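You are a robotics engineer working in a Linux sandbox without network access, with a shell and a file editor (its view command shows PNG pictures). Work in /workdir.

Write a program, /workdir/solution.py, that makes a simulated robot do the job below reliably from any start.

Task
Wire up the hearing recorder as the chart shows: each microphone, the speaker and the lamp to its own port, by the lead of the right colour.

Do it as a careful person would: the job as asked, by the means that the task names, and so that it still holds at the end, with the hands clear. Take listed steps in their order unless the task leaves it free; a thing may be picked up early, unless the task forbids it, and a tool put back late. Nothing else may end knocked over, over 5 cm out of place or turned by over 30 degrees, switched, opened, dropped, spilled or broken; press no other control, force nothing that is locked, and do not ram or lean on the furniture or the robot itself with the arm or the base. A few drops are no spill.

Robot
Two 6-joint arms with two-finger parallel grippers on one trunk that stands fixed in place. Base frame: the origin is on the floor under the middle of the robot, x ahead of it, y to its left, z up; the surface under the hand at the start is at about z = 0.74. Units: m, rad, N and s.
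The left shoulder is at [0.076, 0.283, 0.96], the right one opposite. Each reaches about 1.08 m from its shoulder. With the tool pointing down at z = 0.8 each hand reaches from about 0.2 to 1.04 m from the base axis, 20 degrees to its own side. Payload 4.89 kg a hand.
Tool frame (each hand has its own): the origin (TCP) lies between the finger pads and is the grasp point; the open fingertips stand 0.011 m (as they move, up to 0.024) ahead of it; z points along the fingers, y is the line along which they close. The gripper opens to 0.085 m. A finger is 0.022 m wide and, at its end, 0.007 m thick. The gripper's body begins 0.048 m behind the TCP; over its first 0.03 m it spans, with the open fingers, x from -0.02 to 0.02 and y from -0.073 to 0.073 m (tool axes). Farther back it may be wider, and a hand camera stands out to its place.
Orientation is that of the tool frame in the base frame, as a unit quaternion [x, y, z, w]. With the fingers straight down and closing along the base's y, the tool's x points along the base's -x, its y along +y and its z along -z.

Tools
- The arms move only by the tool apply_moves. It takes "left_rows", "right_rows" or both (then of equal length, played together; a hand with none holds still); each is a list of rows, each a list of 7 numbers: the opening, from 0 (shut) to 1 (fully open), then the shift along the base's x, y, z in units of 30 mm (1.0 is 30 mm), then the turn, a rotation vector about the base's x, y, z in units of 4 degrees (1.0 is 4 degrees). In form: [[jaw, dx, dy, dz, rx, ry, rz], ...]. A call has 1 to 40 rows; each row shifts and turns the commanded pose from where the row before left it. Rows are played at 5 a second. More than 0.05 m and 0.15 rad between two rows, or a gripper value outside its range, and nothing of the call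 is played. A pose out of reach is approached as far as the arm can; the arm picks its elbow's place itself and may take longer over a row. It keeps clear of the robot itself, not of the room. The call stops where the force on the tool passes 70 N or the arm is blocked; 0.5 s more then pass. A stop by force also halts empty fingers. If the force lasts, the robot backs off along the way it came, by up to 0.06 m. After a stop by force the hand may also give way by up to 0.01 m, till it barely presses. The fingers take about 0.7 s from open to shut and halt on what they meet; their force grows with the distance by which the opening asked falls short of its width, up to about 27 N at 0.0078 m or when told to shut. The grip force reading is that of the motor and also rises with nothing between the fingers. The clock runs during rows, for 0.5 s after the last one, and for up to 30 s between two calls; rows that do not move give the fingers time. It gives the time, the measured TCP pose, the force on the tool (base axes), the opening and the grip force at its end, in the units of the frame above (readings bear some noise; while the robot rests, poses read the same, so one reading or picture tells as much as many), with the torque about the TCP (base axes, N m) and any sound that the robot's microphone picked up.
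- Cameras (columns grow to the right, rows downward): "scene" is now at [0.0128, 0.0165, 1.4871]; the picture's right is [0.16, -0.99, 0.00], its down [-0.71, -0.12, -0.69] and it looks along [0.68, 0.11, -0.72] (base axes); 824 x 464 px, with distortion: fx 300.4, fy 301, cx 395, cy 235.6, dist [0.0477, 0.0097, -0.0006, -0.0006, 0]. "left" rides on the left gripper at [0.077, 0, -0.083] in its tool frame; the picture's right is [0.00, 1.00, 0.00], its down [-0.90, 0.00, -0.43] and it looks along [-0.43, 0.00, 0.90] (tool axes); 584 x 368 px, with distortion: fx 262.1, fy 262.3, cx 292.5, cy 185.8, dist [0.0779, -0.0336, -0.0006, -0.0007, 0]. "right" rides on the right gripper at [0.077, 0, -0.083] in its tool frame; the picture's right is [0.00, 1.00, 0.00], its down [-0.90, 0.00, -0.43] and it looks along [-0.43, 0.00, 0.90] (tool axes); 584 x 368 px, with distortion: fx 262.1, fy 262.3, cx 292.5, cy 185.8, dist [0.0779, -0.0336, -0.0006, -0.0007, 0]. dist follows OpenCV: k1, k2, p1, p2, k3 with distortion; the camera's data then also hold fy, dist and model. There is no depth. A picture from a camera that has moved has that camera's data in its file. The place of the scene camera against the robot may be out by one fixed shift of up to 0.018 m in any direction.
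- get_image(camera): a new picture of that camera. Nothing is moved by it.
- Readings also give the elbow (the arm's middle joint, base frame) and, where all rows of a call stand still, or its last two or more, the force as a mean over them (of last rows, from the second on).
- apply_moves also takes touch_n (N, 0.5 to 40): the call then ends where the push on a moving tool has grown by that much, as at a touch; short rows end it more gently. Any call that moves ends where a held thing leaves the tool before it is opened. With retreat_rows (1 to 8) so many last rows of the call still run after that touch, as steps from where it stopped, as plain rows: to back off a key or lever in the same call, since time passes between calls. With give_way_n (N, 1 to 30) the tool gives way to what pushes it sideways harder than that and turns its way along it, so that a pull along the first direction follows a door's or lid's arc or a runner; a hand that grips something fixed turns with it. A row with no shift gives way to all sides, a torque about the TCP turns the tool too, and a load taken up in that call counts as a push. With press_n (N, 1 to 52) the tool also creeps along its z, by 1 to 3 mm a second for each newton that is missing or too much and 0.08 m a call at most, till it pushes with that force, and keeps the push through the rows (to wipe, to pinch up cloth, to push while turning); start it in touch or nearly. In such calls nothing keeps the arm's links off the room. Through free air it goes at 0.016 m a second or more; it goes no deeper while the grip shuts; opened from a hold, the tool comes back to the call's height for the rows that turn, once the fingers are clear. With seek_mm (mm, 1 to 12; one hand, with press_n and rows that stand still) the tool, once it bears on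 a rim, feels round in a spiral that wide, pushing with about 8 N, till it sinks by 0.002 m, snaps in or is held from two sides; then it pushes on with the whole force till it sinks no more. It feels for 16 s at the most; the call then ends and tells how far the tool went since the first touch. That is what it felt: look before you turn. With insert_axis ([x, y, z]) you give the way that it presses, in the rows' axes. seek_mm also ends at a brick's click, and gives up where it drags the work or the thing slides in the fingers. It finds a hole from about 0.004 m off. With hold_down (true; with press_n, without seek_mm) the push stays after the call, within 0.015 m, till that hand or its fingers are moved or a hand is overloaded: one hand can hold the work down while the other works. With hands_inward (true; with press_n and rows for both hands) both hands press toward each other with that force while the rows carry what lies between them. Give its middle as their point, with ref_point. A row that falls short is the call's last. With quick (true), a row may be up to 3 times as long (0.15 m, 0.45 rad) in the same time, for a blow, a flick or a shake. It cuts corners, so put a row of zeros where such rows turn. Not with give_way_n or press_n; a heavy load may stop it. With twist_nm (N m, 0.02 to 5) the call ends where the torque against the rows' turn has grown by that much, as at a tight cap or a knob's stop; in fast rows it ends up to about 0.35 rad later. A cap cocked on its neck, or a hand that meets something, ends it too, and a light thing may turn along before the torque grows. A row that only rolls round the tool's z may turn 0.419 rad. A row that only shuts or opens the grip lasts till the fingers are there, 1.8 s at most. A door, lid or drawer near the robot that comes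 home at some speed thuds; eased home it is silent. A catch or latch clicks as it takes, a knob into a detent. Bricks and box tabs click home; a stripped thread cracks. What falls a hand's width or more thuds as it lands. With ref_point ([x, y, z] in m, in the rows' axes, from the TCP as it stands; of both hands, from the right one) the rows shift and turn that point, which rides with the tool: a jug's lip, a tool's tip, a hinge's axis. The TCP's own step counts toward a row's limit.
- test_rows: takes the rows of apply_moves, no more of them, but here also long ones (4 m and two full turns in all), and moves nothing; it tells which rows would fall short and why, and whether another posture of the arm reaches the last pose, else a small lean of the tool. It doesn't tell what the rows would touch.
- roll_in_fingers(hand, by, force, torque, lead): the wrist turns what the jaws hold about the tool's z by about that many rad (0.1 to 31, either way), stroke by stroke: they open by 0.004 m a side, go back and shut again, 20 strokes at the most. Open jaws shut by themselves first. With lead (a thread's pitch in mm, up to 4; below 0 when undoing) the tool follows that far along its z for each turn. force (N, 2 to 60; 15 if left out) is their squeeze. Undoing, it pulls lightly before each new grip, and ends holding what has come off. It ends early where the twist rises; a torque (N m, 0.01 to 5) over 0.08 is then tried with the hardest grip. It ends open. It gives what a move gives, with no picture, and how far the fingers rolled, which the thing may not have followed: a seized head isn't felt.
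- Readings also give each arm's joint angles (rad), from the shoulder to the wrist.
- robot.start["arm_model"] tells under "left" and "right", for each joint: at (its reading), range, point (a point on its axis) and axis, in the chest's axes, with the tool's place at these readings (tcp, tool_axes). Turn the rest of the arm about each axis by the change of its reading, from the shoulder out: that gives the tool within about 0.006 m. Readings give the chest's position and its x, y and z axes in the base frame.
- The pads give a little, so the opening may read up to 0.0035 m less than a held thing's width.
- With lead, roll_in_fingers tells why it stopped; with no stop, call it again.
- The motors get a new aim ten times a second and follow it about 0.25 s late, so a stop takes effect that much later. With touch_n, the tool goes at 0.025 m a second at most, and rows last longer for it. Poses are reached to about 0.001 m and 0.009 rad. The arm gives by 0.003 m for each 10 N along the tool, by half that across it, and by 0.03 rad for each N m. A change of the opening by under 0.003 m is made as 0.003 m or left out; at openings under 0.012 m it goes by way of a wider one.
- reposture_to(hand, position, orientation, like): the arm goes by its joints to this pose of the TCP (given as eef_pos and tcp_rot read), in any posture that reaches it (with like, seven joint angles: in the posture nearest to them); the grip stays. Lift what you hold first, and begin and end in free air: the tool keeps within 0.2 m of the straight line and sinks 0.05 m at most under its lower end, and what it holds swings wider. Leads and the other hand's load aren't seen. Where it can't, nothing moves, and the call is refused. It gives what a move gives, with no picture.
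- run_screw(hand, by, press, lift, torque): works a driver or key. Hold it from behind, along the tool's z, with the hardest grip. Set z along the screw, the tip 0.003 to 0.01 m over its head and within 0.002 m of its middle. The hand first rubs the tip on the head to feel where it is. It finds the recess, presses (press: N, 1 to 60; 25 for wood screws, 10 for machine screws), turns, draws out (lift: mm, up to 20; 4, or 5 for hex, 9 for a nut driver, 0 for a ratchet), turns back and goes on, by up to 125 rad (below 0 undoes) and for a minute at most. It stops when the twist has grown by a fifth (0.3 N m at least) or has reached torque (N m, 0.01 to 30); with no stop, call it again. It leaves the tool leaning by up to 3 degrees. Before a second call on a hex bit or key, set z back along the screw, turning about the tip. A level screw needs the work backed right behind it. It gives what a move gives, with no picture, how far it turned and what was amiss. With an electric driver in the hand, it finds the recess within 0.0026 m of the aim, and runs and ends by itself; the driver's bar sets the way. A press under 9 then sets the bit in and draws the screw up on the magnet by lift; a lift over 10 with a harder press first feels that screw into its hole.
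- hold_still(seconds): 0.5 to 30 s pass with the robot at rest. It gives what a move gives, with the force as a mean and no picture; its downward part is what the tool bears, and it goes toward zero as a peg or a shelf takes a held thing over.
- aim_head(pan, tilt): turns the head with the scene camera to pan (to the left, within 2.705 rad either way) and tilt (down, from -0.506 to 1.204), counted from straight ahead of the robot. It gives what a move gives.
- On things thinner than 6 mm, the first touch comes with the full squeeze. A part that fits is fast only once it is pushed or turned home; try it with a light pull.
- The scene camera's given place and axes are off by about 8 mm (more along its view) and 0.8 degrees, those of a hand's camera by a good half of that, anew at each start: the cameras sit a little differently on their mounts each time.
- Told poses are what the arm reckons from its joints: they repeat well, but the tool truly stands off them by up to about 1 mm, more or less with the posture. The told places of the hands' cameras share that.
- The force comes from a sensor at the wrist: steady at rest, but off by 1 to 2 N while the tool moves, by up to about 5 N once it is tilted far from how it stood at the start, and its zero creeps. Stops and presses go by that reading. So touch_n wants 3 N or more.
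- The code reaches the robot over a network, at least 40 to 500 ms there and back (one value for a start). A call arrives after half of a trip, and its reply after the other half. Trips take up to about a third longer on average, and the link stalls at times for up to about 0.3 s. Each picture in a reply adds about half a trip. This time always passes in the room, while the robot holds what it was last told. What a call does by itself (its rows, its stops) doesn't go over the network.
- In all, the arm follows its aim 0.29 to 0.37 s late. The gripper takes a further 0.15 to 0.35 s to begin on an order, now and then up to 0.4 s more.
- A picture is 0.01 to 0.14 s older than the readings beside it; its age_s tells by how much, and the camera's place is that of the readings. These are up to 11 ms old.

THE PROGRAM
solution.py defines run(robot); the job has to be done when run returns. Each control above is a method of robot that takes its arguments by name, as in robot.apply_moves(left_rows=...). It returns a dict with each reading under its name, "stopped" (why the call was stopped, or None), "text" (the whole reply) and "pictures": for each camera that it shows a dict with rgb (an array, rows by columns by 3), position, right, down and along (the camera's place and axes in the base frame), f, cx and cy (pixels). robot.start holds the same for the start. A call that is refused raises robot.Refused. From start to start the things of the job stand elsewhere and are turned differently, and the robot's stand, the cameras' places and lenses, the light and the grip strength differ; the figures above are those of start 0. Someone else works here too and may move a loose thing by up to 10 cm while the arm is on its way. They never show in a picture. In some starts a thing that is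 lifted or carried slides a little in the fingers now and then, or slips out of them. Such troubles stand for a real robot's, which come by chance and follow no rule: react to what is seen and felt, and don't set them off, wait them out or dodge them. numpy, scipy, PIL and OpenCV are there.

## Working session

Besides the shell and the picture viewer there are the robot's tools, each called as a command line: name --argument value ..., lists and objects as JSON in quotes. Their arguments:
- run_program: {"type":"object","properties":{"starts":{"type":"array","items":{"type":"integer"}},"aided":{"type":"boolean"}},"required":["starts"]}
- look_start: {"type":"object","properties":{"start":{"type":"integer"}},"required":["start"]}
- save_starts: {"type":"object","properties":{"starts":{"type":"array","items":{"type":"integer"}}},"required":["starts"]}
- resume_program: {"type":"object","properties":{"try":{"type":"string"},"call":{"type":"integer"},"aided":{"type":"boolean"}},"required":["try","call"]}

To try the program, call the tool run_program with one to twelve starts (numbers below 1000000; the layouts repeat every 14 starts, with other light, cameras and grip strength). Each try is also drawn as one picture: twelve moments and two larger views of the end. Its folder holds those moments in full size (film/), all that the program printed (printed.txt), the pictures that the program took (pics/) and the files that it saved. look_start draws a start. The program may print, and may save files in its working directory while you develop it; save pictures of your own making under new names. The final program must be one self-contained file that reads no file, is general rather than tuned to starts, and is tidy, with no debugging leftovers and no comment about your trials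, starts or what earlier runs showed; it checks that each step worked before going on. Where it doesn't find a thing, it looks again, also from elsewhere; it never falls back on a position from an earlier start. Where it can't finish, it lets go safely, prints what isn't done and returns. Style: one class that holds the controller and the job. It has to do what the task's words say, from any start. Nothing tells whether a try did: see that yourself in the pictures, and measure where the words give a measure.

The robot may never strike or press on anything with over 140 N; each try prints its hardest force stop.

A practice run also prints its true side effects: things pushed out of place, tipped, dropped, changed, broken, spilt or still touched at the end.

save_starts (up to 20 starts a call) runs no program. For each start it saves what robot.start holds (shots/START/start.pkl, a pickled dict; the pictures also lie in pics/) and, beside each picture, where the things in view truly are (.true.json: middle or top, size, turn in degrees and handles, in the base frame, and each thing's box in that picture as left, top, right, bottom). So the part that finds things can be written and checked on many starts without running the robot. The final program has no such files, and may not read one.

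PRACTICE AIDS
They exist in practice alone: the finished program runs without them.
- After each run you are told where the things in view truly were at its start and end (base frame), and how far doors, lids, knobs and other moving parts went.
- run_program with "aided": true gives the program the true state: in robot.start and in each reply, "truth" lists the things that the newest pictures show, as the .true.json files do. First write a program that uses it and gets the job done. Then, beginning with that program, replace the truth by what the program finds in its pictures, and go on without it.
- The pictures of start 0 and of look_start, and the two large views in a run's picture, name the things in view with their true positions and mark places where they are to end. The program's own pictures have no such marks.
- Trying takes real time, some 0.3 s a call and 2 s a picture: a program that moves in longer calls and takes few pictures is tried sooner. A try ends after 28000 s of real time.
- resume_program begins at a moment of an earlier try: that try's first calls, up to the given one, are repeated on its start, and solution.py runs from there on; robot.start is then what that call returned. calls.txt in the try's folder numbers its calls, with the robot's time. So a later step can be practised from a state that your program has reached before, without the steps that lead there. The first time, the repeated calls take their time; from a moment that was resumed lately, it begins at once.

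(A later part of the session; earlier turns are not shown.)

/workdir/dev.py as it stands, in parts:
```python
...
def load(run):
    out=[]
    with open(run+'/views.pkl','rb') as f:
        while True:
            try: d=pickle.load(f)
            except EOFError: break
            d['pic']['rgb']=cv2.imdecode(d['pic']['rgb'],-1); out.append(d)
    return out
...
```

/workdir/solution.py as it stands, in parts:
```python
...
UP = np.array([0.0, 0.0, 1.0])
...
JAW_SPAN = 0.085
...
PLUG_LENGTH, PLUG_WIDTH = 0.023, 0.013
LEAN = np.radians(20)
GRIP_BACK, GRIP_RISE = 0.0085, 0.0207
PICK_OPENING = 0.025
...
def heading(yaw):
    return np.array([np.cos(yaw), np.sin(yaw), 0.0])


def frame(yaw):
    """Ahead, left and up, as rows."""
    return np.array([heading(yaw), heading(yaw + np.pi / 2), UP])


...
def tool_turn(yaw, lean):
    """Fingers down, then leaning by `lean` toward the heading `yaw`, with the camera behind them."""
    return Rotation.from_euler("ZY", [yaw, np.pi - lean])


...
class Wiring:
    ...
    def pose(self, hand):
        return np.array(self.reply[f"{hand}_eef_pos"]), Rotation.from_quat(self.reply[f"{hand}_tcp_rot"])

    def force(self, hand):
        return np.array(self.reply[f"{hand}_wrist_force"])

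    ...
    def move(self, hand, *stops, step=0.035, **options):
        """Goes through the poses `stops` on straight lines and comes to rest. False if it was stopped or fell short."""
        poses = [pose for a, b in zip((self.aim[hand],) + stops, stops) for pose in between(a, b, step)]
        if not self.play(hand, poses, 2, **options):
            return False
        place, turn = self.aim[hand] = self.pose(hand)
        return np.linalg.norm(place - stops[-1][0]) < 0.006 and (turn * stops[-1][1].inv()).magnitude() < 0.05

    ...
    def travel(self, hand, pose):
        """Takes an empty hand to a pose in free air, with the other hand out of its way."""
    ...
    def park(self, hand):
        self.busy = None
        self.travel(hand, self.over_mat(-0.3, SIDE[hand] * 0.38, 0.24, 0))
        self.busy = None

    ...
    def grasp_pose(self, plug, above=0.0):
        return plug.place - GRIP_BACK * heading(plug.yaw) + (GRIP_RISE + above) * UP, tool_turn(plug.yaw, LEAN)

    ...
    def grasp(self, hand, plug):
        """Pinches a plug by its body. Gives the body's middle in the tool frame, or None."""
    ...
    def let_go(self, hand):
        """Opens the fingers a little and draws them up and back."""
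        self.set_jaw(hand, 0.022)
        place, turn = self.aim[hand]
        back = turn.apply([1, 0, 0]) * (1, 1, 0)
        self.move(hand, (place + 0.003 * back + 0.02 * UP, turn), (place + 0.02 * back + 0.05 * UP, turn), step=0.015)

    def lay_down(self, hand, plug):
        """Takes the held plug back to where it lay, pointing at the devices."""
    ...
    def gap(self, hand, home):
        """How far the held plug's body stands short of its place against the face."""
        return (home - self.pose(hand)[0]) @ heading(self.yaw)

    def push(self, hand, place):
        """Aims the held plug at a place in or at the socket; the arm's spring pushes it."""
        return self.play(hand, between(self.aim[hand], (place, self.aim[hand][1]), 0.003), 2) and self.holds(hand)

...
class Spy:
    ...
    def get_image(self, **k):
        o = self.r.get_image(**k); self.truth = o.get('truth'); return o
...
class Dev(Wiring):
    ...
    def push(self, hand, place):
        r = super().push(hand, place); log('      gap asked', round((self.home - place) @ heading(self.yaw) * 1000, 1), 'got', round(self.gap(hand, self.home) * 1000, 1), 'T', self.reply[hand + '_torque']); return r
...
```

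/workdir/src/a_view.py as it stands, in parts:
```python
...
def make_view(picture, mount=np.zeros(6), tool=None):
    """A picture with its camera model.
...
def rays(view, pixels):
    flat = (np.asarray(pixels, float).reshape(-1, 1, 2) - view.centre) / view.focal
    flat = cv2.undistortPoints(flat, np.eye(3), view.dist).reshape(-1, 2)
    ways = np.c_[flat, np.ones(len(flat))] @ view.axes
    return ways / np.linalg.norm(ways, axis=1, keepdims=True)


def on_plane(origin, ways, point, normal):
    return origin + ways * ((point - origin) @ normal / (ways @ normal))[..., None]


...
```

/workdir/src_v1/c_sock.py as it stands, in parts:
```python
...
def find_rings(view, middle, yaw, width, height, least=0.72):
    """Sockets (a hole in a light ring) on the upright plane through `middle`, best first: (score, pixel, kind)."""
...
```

```bash
cd /workdir && cat > exp4.py <<'EOF'

def log(*a):
    with open('log.txt', 'a') as f: print(*a, file=f)
np.set_printoptions(precision=4, suppress=True, linewidth=200)
class E(Wiring):
    def tr(self, hand, col):
        T=[t for t in self.robot.get_image(camera=hand)['truth'] if t['name']==col+' plug']
        p=self.pose(hand)[0]; t=min(T,key=lambda t:np.linalg.norm(np.array(t['centre'])-p))
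        return f"[{t['centre']} yaw {t['yaw']} tilt {t.get('tilt')} {t['foot_top_z']}]"
    def ang(self,hand):
        return np.round((self.pose(hand)[1]*tool_turn(0,LEAN).inv()).as_rotvec(degrees=True),1)
    def trial(self, hand, col, home, tilt, yaw=0, dz=0):
        ahead,left,_=frame(0); sw=Rotation.from_rotvec(np.radians(tilt*left+yaw*UP)); tip=0.033*ahead-GRIP_RISE*UP
        turn=sw*tool_turn(0,LEAN); h=home+tip-sw.apply(tip)+dz*UP
        self.move(hand,(h-0.022*ahead,turn),step=.01); self.move(hand,(h-0.017*ahead,turn),step=.004)
        out=[f'tilt {tilt} yaw {yaw} dz {dz}',self.tr(hand,col)]; self.sounds.clear()
        self.push(hand,h-0.011*ahead)
        for k in range(6):
            b=self.gap(hand,h); self.push(hand,self.pose(hand)[0]+0.0045*ahead); g=self.gap(hand,h); F=self.force(hand); d=self.pose(hand)[0]-h
            out.append(f'{g*1000:.1f}:{-F[0]:.0f},{F[1]:.0f},{F[2]:.0f}({d[1]*1000:.1f},{d[2]*1000:.1f})')
            if g<0.0042 or b-g<.0004: break
        out+=[self.ang(hand),self.tr(hand,col),self.sounds]
        for k in range(8):
            self.push(hand,self.pose(hand)[0]-0.0045*ahead); g=self.gap(hand,h); F=self.force(hand)
            out.append(f'<{g*1000:.1f}:{F[0]:.0f}')
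            if g>.013: break
        log(*out)
        return g>.012
    def test(self,hand,col,plug,sock,trials):
        self.jaw[hand]=PICK_OPENING/JAW_SPAN
        plug=SimpleNamespace(place=np.array(plug),yaw=0.)
        self.travel(hand,self.grasp_pose(plug,.05)); grip=self.grasp(hand,plug); log('=====',col,self.pose(hand)[0],self.ang(hand),self.tr(hand,col))
        turn=tool_turn(0,LEAN); home=np.array(sock)-PLUG_LENGTH/2*heading(0)-turn.apply(grip); log(home)
        self.move(hand,(self.aim[hand][0]+.045*UP,turn),(home+[-.036,0,.025],turn),step=.02)
        for t in trials:
            if not self.trial(hand,col,home,*t): break
        else:
            self.move(hand,(home+[-.03,0,0],turn),step=.004); self.lay_down(hand,plug); return
        self.let_go(hand)
def run(robot):
    e=E(robot); e.edge=np.array([.831,.062,.74]); e.yaw=0.; e.park('left'); e.park('right')
    e.test('right','yellow',[.7755,-.026,.7553],[0.8308,-0.1871,0.7745],[(-2,),(-4,),(-1,),(0,),(-2,1),(-2,-1),(1,)])
    e.test('left','green',[.775,.176,.7564],[0.8309,0.3372,0.7757],[(-2,),(-4,),(-1,),(0,),(-2,1),(-2,-1),(1,)])
EOF
cat src/[a-m]*.py exp4.py > solution.py
```

```text
(no output)
```

run_program --starts '[0]' --aided true

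```text
start 0: the program ran to its end; ended at 300 s after 195 calls; force stops 0; side effects: none; picture: runs/015_start0/film.png
truly, at the start (base frame, m): red lead middle [0.668, 0.27, 0.753]; red plug middle [0.777, 0.234, 0.756], turned -90.0 degrees; red plug middle [0.777, 0.306, 0.756], turned -90.0 degrees; blue lead middle [0.668, 0.4, 0.753]; blue plug middle [0.777, 0.364, 0.756], turned -90.0 degrees; blue plug middle [0.777, 0.436, 0.756], turned -90.0 degrees; green lead middle [0.668, 0.14, 0.753]; green plug middle [0.777, 0.104, 0.756], turned -90.0 degrees; green plug middle [0.777, 0.176, 0.756], turned -90.0 degrees; yellow lead middle [0.668, 0.01, 0.753]; yellow plug middle [0.777, 0.046, 0.756], turned -90.0 degrees; yellow plug middle [0.777, -0.026, 0.756], turned -90.0 degrees; white lead middle [0.668, -0.25, 0.753]; white plug middle [0.778, -0.214, 0.756], turned -90.0 degrees; white plug middle [0.778, -0.286, 0.756], turned -90.0 degrees; orange lead middle [0.668, -0.12, 0.753]
truly, at the end (base frame, m): red lead middle [0.668, 0.27, 0.753]; red plug middle [0.777, 0.234, 0.756], turned -90.0 degrees; red plug middle [0.778, 0.306, 0.756], turned -90.0 degrees; blue lead middle [0.668, 0.4, 0.753]; blue plug middle [0.777, 0.364, 0.756], turned -90.0 degrees; blue plug middle [0.777, 0.436, 0.756], turned -90.0 degrees; green lead middle [0.67, 0.172, 0.753]; green plug middle [0.773, 0.116, 0.756], turned -110.0 degrees; green plug middle [0.779, 0.175, 0.756], turned -103.0 degrees; yellow lead middle [0.67, -0.022, 0.753]; yellow plug middle [0.773, 0.034, 0.756], turned -71.0 degrees; yellow plug middle [0.779, -0.026, 0.756], turned -77.0 degrees; white lead middle [0.668, -0.25, 0.753]; white plug middle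 [0.778, -0.214, 0.756], turned -90.0 degrees; white plug middle [0.778, -0.286, 0.756], turned -90.0 degrees; orange lead middle [0.668, -0.12, 0.753]
```

```bash
cd /workdir; cat $(ls -d runs/* | tail -1)/log.txt
```

```text
===== yellow [ 0.7668 -0.0263  0.7759] [ 0.1 -0.3  0.1] [[0.777, -0.026, 0.757] yaw -90.0 tilt 90 [0.75, 0.763]]
[ 0.8107 -0.1871  0.7951]
tilt -2 yaw 0 dz 0 [[0.805, -0.187, 0.775] yaw -90.0 tilt 92 [0.767, 0.782]] 9.4:8,1,1(-0.1,0.4) 6.7:6,1,1(-0.2,0.6) 6.0:11,0,2(0.1,0.5) 5.6:13,-0,3(0.1,0.6) [-0.  -1.6  0.2] [[0.815, -0.187, 0.775] yaw -90.0 tilt 91 [0.768, 0.783]] [] <8.6:5 <13.4:-0
tilt -4 yaw 0 dz 0 [[0.804, -0.187, 0.774] yaw -90.0 tilt 94 [0.766, 0.782]] 9.5:8,1,1(-0.1,0.4) 6.7:7,0,2(-0.1,0.6) 6.3:13,-0,3(-0.1,0.8) 6.2:15,-1,3(0.0,0.9) [ 0.1 -3.2 -0.3] [[0.815, -0.187, 0.775] yaw -90.0 tilt 93 [0.767, 0.783]] [] <7.9:7 <10.0:6 <14.0:0
tilt -1 yaw 0 dz 0 [[0.804, -0.187, 0.775] yaw -90.0 tilt 91 [0.768, 0.782]] 9.7:7,0,2(-0.4,0.5) 7.1:6,0,2(-0.4,0.5) 6.0:10,-0,2(-0.3,0.8) 5.5:12,-0,2(-0.3,0.8) 5.1:13,-1,2(-0.4,0.7) 5.1:13,-0,2(-0.4,0.7) [ 0.1 -0.4  0. ] [[0.816, -0.187, 0.776] yaw -90.0 tilt 90 [0.769, 0.782]] [] <7.9:6 <12.3:-0 <17.1:0
tilt 0 yaw 0 dz 0 [[0.804, -0.187, 0.775] yaw -90.0 tilt 90 [0.769, 0.782]] 9.0:8,1,1(-0.4,0.8) 6.6:6,0,1(-0.1,0.9) 5.4:11,0,2(-0.3,0.8) 5.1:13,-0,2(-0.3,0.8) [-0.1  0.5  0.1] [[0.816, -0.187, 0.776] yaw -90.0 tilt 89 [0.769, 0.783]] [] <8.1:5 <12.7:0 <17.4:1
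tilt -2 yaw 1 dz 0 [[0.804, -0.187, 0.775] yaw -89.0 tilt 92 [0.767, 0.782]] 9.1:7,1,2(-0.4,0.4) 6.4:6,1,1(-0.4,0.6) 5.3:11,0,2(-0.3,0.5) 5.0:13,-0,3(-0.2,0.6) [-0.2 -1.6  1.2] [[0.816, -0.188, 0.775] yaw -89.0 tilt 91 [0.768, 0.783]] [] <7.1:6 <11.6:1 <16.4:1
tilt -2 yaw -1 dz 0 [[0.804, -0.186, 0.775] yaw -91.0 tilt 92 [0.768, 0.782]] 9.1:8,-2,1(0.1,0.4) 6.4:6,-1,1(-0.1,0.5) 5.3:11,-0,2(-0.2,0.6) 4.8:14,-0,3(-0.2,0.7) 4.5:16,-1,3(-0.1,0.7) [-0.3 -1.4 -1. ] [[0.816, -0.187, 0.775] yaw -91.0 tilt 91 [0.768, 0.783]] [] <6.7:7 <11.3:0 <15.9:1
tilt 1 yaw 0 dz 0 [[0.803, -0.187, 0.776] yaw -90.0 tilt 89 [0.769, 0.783]] 8.7:8,1,2(-0.3,0.5) 6.2:6,1,2(-0.5,0.7) 5.2:12,0,3(-0.2,0.9) 4.9:13,0,3(-0.2,0.9) [0.  1.6 0. ] [[0.816, -0.187, 0.777] yaw -90.0 tilt 88 [0.769, 0.784]] [] <7.8:5 <12.5:-0 <17.2:0
===== green [0.7664 0.1762 0.7777] [-0.1  0.1 -0.4] [[0.777, 0.176, 0.757] yaw -91.0 tilt 90 [0.75, 0.763]]
[0.8108 0.3372 0.797 ]
tilt -2 yaw 0 dz 0 [[0.805, 0.337, 0.775] yaw -90.0 tilt 92 [0.767, 0.782]] 8.2:6,-0,-0(0.5,0.3) 6.3:12,-0,1(0.6,0.3) 5.7:15,-0,2(0.3,0.5) 5.4:16,-0,2(0.3,0.5) [-0.1 -1.4 -0.1] [[0.816, 0.337, 0.775] yaw -90.0 tilt 92 [0.768, 0.783]] [] <8.1:6 <12.4:0 <16.3:-1
tilt -4 yaw 0 dz 0 [[0.805, 0.337, 0.773] yaw -90.0 tilt 94 [0.765, 0.782]] 9.9:11,2,1(0.5,-0.1) 7.3:9,2,1(0.6,0.2) 6.8:15,2,1(0.7,0.8) 6.4:17,2,2(0.7,0.8) 6.4:17,2,1(0.6,0.8) [ 0.  -3.1 -0.1] [[0.815, 0.338, 0.775] yaw -90.0 tilt 93 [0.767, 0.783]] [] <9.0:5 <13.4:-0
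tilt -1 yaw 0 dz 0 [[0.804, 0.337, 0.775] yaw -90.0 tilt 91 [0.768, 0.782]] 9.1:10,1,1(0.5,0.3) 6.5:8,-1,0(0.6,0.1) 5.8:13,1,2(0.3,0.3) 5.5:14,1,2(0.3,0.4) [ 0.2 -0.4 -0.1] [[0.816, 0.337, 0.776] yaw -90.0 tilt 91 [0.769, 0.783]] [] <8.5:5 <13.3:-1
tilt 0 yaw 0 dz 0 [[0.805, 0.337, 0.775] yaw -90.0 tilt 90 [0.769, 0.782]] 9.2:8,2,0(0.0,0.3) 7.0:6,2,-0(0.0,0.4) 6.0:12,2,2(0.1,0.4) 5.7:13,2,2(0.1,0.4) [0.2 0.7 0. ] [[0.816, 0.337, 0.776] yaw -90.0 tilt 90 [0.769, 0.783]] [] <8.7:5 <13.4:-1
tilt -2 yaw 1 dz 0 [[0.805, 0.336, 0.775] yaw -89.0 tilt 93 [0.767, 0.782]] 9.5:9,-1,-0(0.4,0.1) 6.8:8,-0,-0(0.3,-0.1) 5.8:13,-1,1(0.4,0.1) 5.6:14,-1,0(0.4,0.2) [-0.  -1.8  0.8] [[0.816, 0.337, 0.775] yaw -89.0 tilt 92 [0.768, 0.783]] [] <7.8:6 <12.1:-0 <16.2:-0
tilt -2 yaw -1 dz 0 [[0.804, 0.337, 0.774] yaw -91.0 tilt 92 [0.767, 0.782]] 9.4:7,3,1(0.5,0.5) 7.0:6,1,1(0.6,0.5) 5.9:10,2,1(0.5,0.7) 5.4:13,0,2(0.7,0.8) 5.0:14,2,2(0.4,0.5) 4.9:14,2,1(0.4,0.5) [ 0.2 -1.  -1. ] [[0.816, 0.338, 0.776] yaw -91.0 tilt 91 [0.768, 0.783]] [] <7.7:5 <12.3:-0 <17.3:-0
tilt 1 yaw 0 dz 0 [[0.805, 0.337, 0.776] yaw -90.0 tilt 89 [0.769, 0.783]] 9.0:9,1,1(0.0,0.1) 6.3:7,1,0(0.4,0.2) 5.1:13,1,2(0.1,0.1) 4.7:15,1,2(0.1,0.2) [-0.1  1.6  0.1] [[0.816, 0.337, 0.777] yaw -90.0 tilt 89 [0.769, 0.784]] [] <7.5:5 <12.2:-1 <17.3:-1
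```

```bash
cd /workdir && grep -E "=====|^rel" runs/007_start0/log.txt | sed 's/  */ /g' | awk '/=====/{printf "\n%s ",$5" "$4" "$2;next}{printf "%s", " | "$0}' | python -c "
import sys,re
for l in sys.stdin:
    P=l.split('|'); 
    if len(P)<2: continue
    print(P[0],*[ (re.findall(r'\[(.*?)\]',p)[1], re.search(r'F \[(.*?)\]',p)[1], 'snap' in p) for p in P[1:3]])
"; cat runs/007_start0/printed.txt | head; ls shots/0 shots/0/pics; python -c "
import json
for t in json.load(open('shots/0/pics/000_scene.true.json')) if isinstance(json.load(open('shots/0/pics/000_scene.true.json')),list) else [json.load(open('shots/0/pics/000_scene.true.json'))]: print(str(t)[:200])
" | head -5
```

```text
 CH3 green   ('0.8048, 0.0943, 0.7966', '-4.7, 1.6, -1.8', False) ('0.8122, 0.0942, 0.7968', '-27.8, 5.4, 2.1', True)
 TRUSTEE green   ('0.8033, 0.3377, 0.7973', '-7.2, -0.9, -0.9', False) ('0.8135, 0.3377, 0.7973', '-20.3, 0.0, 3.1', True)
 CH1 red   ('0.8054, 0.1701, 0.7972', '-3.8, 2.0, 0.1', False) ('0.8127, 0.17, 0.7974', '-25.1, 5.0, 3.7', True)
 CH2 blue   ('0.8044, 0.1322, 0.7969', '-6.0, 2.0, 0.9', False) ('0.8125, 0.1318, 0.7971', '-24.3, 5.1, 3.5', True)
 WITNESS blue   ('0.8043, 0.2497, 0.7964', '-5.4, 1.7, -1.9', False) ('0.814, 0.2501, 0.7968', '-21.9, 4.0, 2.2', True)
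 JUDGE red   ('0.8044, 0.425, 0.7967', '-7.1, 1.8, -1.8', False) ('0.814, 0.4249, 0.7967', '-20.5, 2.3, 0.7', True)
 CH4 yellow   ('0.805, 0.0557, 0.7967', '-4.0, -1.7, 1.4', False) ('0.8137, 0.0558, 0.797', '-20.1, -5.1, 3.0', True)
 DEBTOR yellow   ('0.8038, -0.1874, 0.7969', '-7.1, 2.0, 1.1', False) ('0.8137, -0.187, 0.7975', '-20.9, 0.6, 4.5', True)
 LAMPP orange   ('0.8074, -0.0204, 0.7967', '-9.7, -1.0, 1.2', False) ('0.8132, -0.0201, 0.7969', '-22.2, -4.0, 2.4', True)
 LAMP orange   ('0.8079, -0.0999, 0.7965', '-6.5, 0.4, -0.1', False) ('0.8135, -0.0998, 0.7965', '-22.7, -3.1, 3.0', True)
 SPEAKER white   ('0.8045, -0.2752, 0.7962', '-5.2, 0.2, -0.9', False) ('0.8143, -0.2751, 0.7964', '-19.4, -0.9, 1.3', True)
 SPK white   ('0.8041, 0.0178, 0.7965', '-4.7, -0.8, -0.9', False) ('0.8143, 0.0181, 0.7966', '-16.1, -2.8, 1.9', True)
shots/0:
pics
start.pkl

shots/0/pics:
000_left.json
000_left.png
000_left.true.json
000_right.json
000_right.png
000_right.true.json
000_scene.json
000_scene.png
000_scene.true.json
{'time_s': 0.0, 'things': [{'name': 'red lead', 'centre': [0.668, 0.27, 0.753], 'corners': [[0.607, 0.291, 0.752], [0.607, 0.243, 0.752], [0.754, 0.234, 0.756], [0.754, 0.306, 0.756]], 'top_z': 0.757,
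```

```bash
cd /workdir && ls runs/014_start5/film; rm -f v/a.png; cp runs/014_start5/film.png v/a.png; python -c "
from PIL import Image; print(Image.open('v/a.png').size)"
```

```text
00_0s.png
01_26s.png
02_62s.png
03_104s.png
04_134s.png
05_199s.png
06_247s.png
07_290s.png
08_363s.png
09_449s.png
10_525s.png
11_645s.png
(1280, 1000)
```

View /workdir/v/a.png

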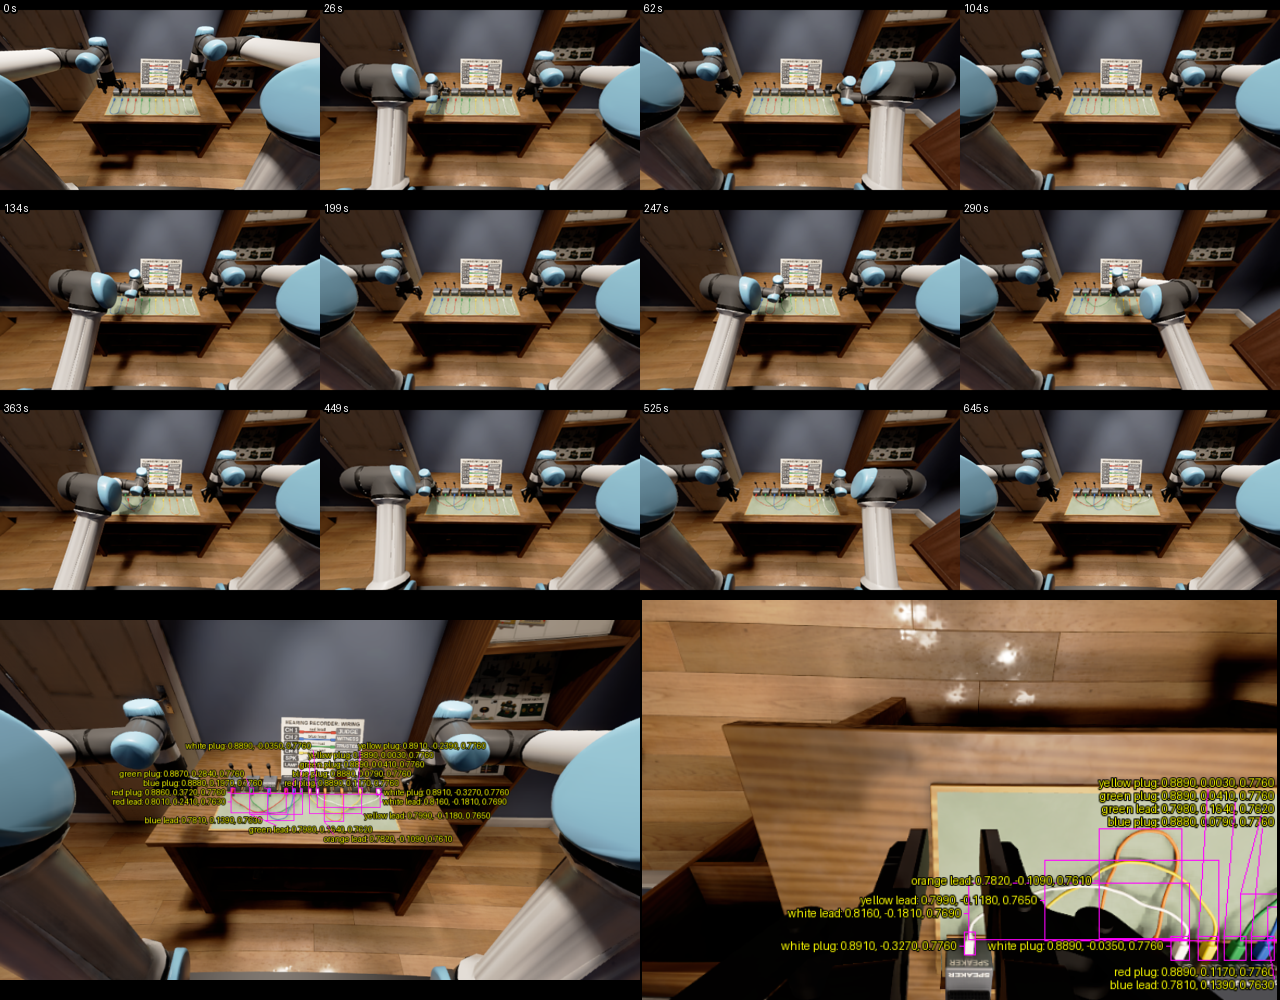

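```bash
cd /workdir && awk '/CONNECT/{n++} n==6' runs/014_start0/log.txt | grep -vE "look|PLUGS|gap" | sed 's/  */ /g' | cut -c1-120 | sed -n 6,22p; cat > t_fb.py <<'EOF'
import sys; from dev import *
exec(''.join(open(f).read() for f in sorted(glob.glob('src/[a-f]*.py'))))
for v in load(sys.argv[1]):
    if v['tag'] not in sys.argv[2:]: continue
    view=make_view(v['pic'],v['mount'],v['tool']); h=v['cam']; P=np.array([s[1].get(h,s[0]) for s in v['socks']]); done=[s[2] for s in v['socks']]
    mid=P[np.abs(P[:,1]-view.position[1]).argmin()]
    out=[]
    for s,px,k in find_rings(view,mid,v['yaw'],0.3,0.03):
        q=on_plane(view.position,rays(view,px)[0],mid,UP); i=np.linalg.norm(P-q,axis=1).argmin(); q=on_plane(view.position,rays(view,px)[0],P[i],UP)
        out.append(f"{s:.2f}@{(P[i][1]-view.position[1])*1000:.0f}{'D' if done[i] else ''}({(q-P[i])[0]*1000:.1f},{(q-P[i])[1]*1000:.1f})")
    print(v['n'],h[0],*out)
EOF
python t_fb.py runs/014_start5 find_mouth; python t_fb.py runs/014_start0 find_mouth; python t_fb.py runs/014_start5 locate
```

```text
 303.9 grasp l [0.7711 0.3042 0.7768] err [0. 0. 0.] F [-0.8, 0.4, 0.5] w 0.0127 
 307.1 insert l [0.7753 0.4079 0.8305] err [-0.2 0.8 -0.4] F [-0.5, 0.0, 0.1] w 0.0127 
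 MOUTH [0. 0. 0.] []
 309.7 insert l [0.7892 0.4249 0.7963] err [-0.3 -0.2 0.4] F [-0.7, -0.3, 0.0] w 0.0127 
 311.3 insert l [0.7947 0.4253 0.7963] err [0.2 0.2 0.4] F [-0.7, -0.3, -0.1] w 0.0127 
 FEED [0.8115 0.4251 0.7959] 0.014
 313.1 push l [0.7991 0.4251 0.7958] err [-1.4 -0. -0.1] F [-7.7, -0.5, 2.6] w 0.0127 
 314.7 push l [0.7993 0.425 0.796 ] err [-4.3 -0.1 0.2] F [-16.9, 1.3, 5.3] w 0.0127 
 317.3 insert l [0.7895 0.4251 0.7954] err [-0. 0.1 -0.6] F [-0.4, 0.0, 0.0] w 0.0127 
 318.9 insert l [0.7944 0.425 0.7978] err [-0.1 -0.1 -0.1] F [-0.7, 0.0, 0.1] w 0.0127 
 FEED [0.8115 0.4251 0.7979] 0.014
 320.7 push l [0.8004 0.4253 0.7967] err [-0.1 0.2 -1.2] F [-2.6, 0.2, -2.5] w 0.0127 
 322.3 push l [0.8034 0.4253 0.7965] err [-1.5 0. -0.2] F [-6.4, 0.8, -1.7] w 0.0127 
 323.9 push l [0.8056 0.4254 0.7967] err [-2.3 0.1 0.2] F [-9.8, 1.2, -1.3] w 0.0127 
 325.4 push l [0.8069 0.4253 0.7967] err [-3.2 -0.1 0. ] F [-14.3, 1.4, -0.3] w 0.0127 
 326.8 push l [0.8076 0.4252 0.7967] err [-3.8 -0.1 0. ] F [-16.8, 1.1, 0.5] w 0.0127 
 328.2 push l [0.8079 0.4251 0.7968] err [-4.2 -0.1 0.1] F [-17.8, 1.4, 0.4] w 0.0127 
43 l 0.89@-133(-3.9,3.2) 0.88@-94(-0.1,-0.4) 0.86@58(0.3,-0.4) 0.82@-56(0.4,-0.5)
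46 l 0.97@-69(0.6,-0.2) 0.93@106(0.7,0.6)
49 r 0.93@93(0.8,-0.4) 0.93@131(4.4,0.9) 0.90@-60(1.0,-0.4)
52 l 0.93@62(0.6,0.0) 0.90@-56(1.1,-0.4)
55 l 0.95@101(0.8,0.2) 0.86@-131(0.9,-0.4)
58 l
61 l
64 r 0.97@68(1.4,-0.1) 0.96@-107(0.7,-0.5)
69 r
72 r 0.97@-63(2.0,-0.2) 0.93@55(2.5,0.1)
75 r 0.91@136(2.7,0.3)
80 r
22 l 0.94@135(0.2,0.4) 0.92@-98(0.3,0.1) 0.86@-60(0.1,0.2) 0.80@55(0.1,0.6)
25 l 0.94@103(0.4,0.3) 0.93@-72(-0.1,0.0)
28 l 0.94@59(0.4,-0.1) 0.90@-135(0.6,0.2) 0.88@-59(0.6,-0.2)
31 l 0.94@96(0.5,-0.1) 0.90@-98(1.3,-0.1)
34 l
37 l
40 l 0.84@-61(2.6,-0.5)
43 r 0.94@71(0.8,-0.4) 0.93@-104(1.0,-0.3)
54 r
57 r 0.95@-60(-5.7,0.4) 0.92@57(-4.1,1.0) 0.72@20(-12.3,-15.4)
60 r 0.95@-60(-5.3,0.3) 0.91@58(-4.5,0.8)
80 r 0.96@-61(-4.8,0.6) 0.93@57(-3.9,0.9)
83 r 0.94@59(-2.3,0.9) 0.93@-59(-4.0,0.5) 0.75@21(-11.7,-16.0)
41 l 0.91@-123(-2.8,1.8) 0.90@-84(0.1,-0.7) 0.90@-9(0.5,-0.4) 0.88@67(0.6,-0.2) 0.80@-47(0.4,-0.5)
44 l 0.98@75(0.6,-0.1) 0.90@-119(0.9,-0.5) 0.89@-5(0.9,-0.4)
47 r 0.95@86(1.2,-0.4) 0.94@124(4.4,0.2) 0.93@10(1.6,-0.5) 0.89@-66(1.5,-0.7)
50 l 0.96@16(0.9,-0.3) 0.91@-64(1.1,-0.6) 0.88@-102(1.3,-0.7)
53 l 0.97@-115(0.9,-0.6) 0.96@60(0.7,0.0)
56 l 0.97@-11(1.0,-0.2)
59 l 0.96@119(1.1,-0.1)
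62 r 0.98@-74(1.9,-0.6) 0.92@6(2.6,-0.5)
65 r 0.97@11(1.7,-0.3)
67 r 0.96@11(1.4,-0.5)
70 r 0.97@-17(2.6,-0.2) 0.94@101(2.8,0.0) 0.94@63(3.2,-0.1)
73 r
76 r
78 r
```

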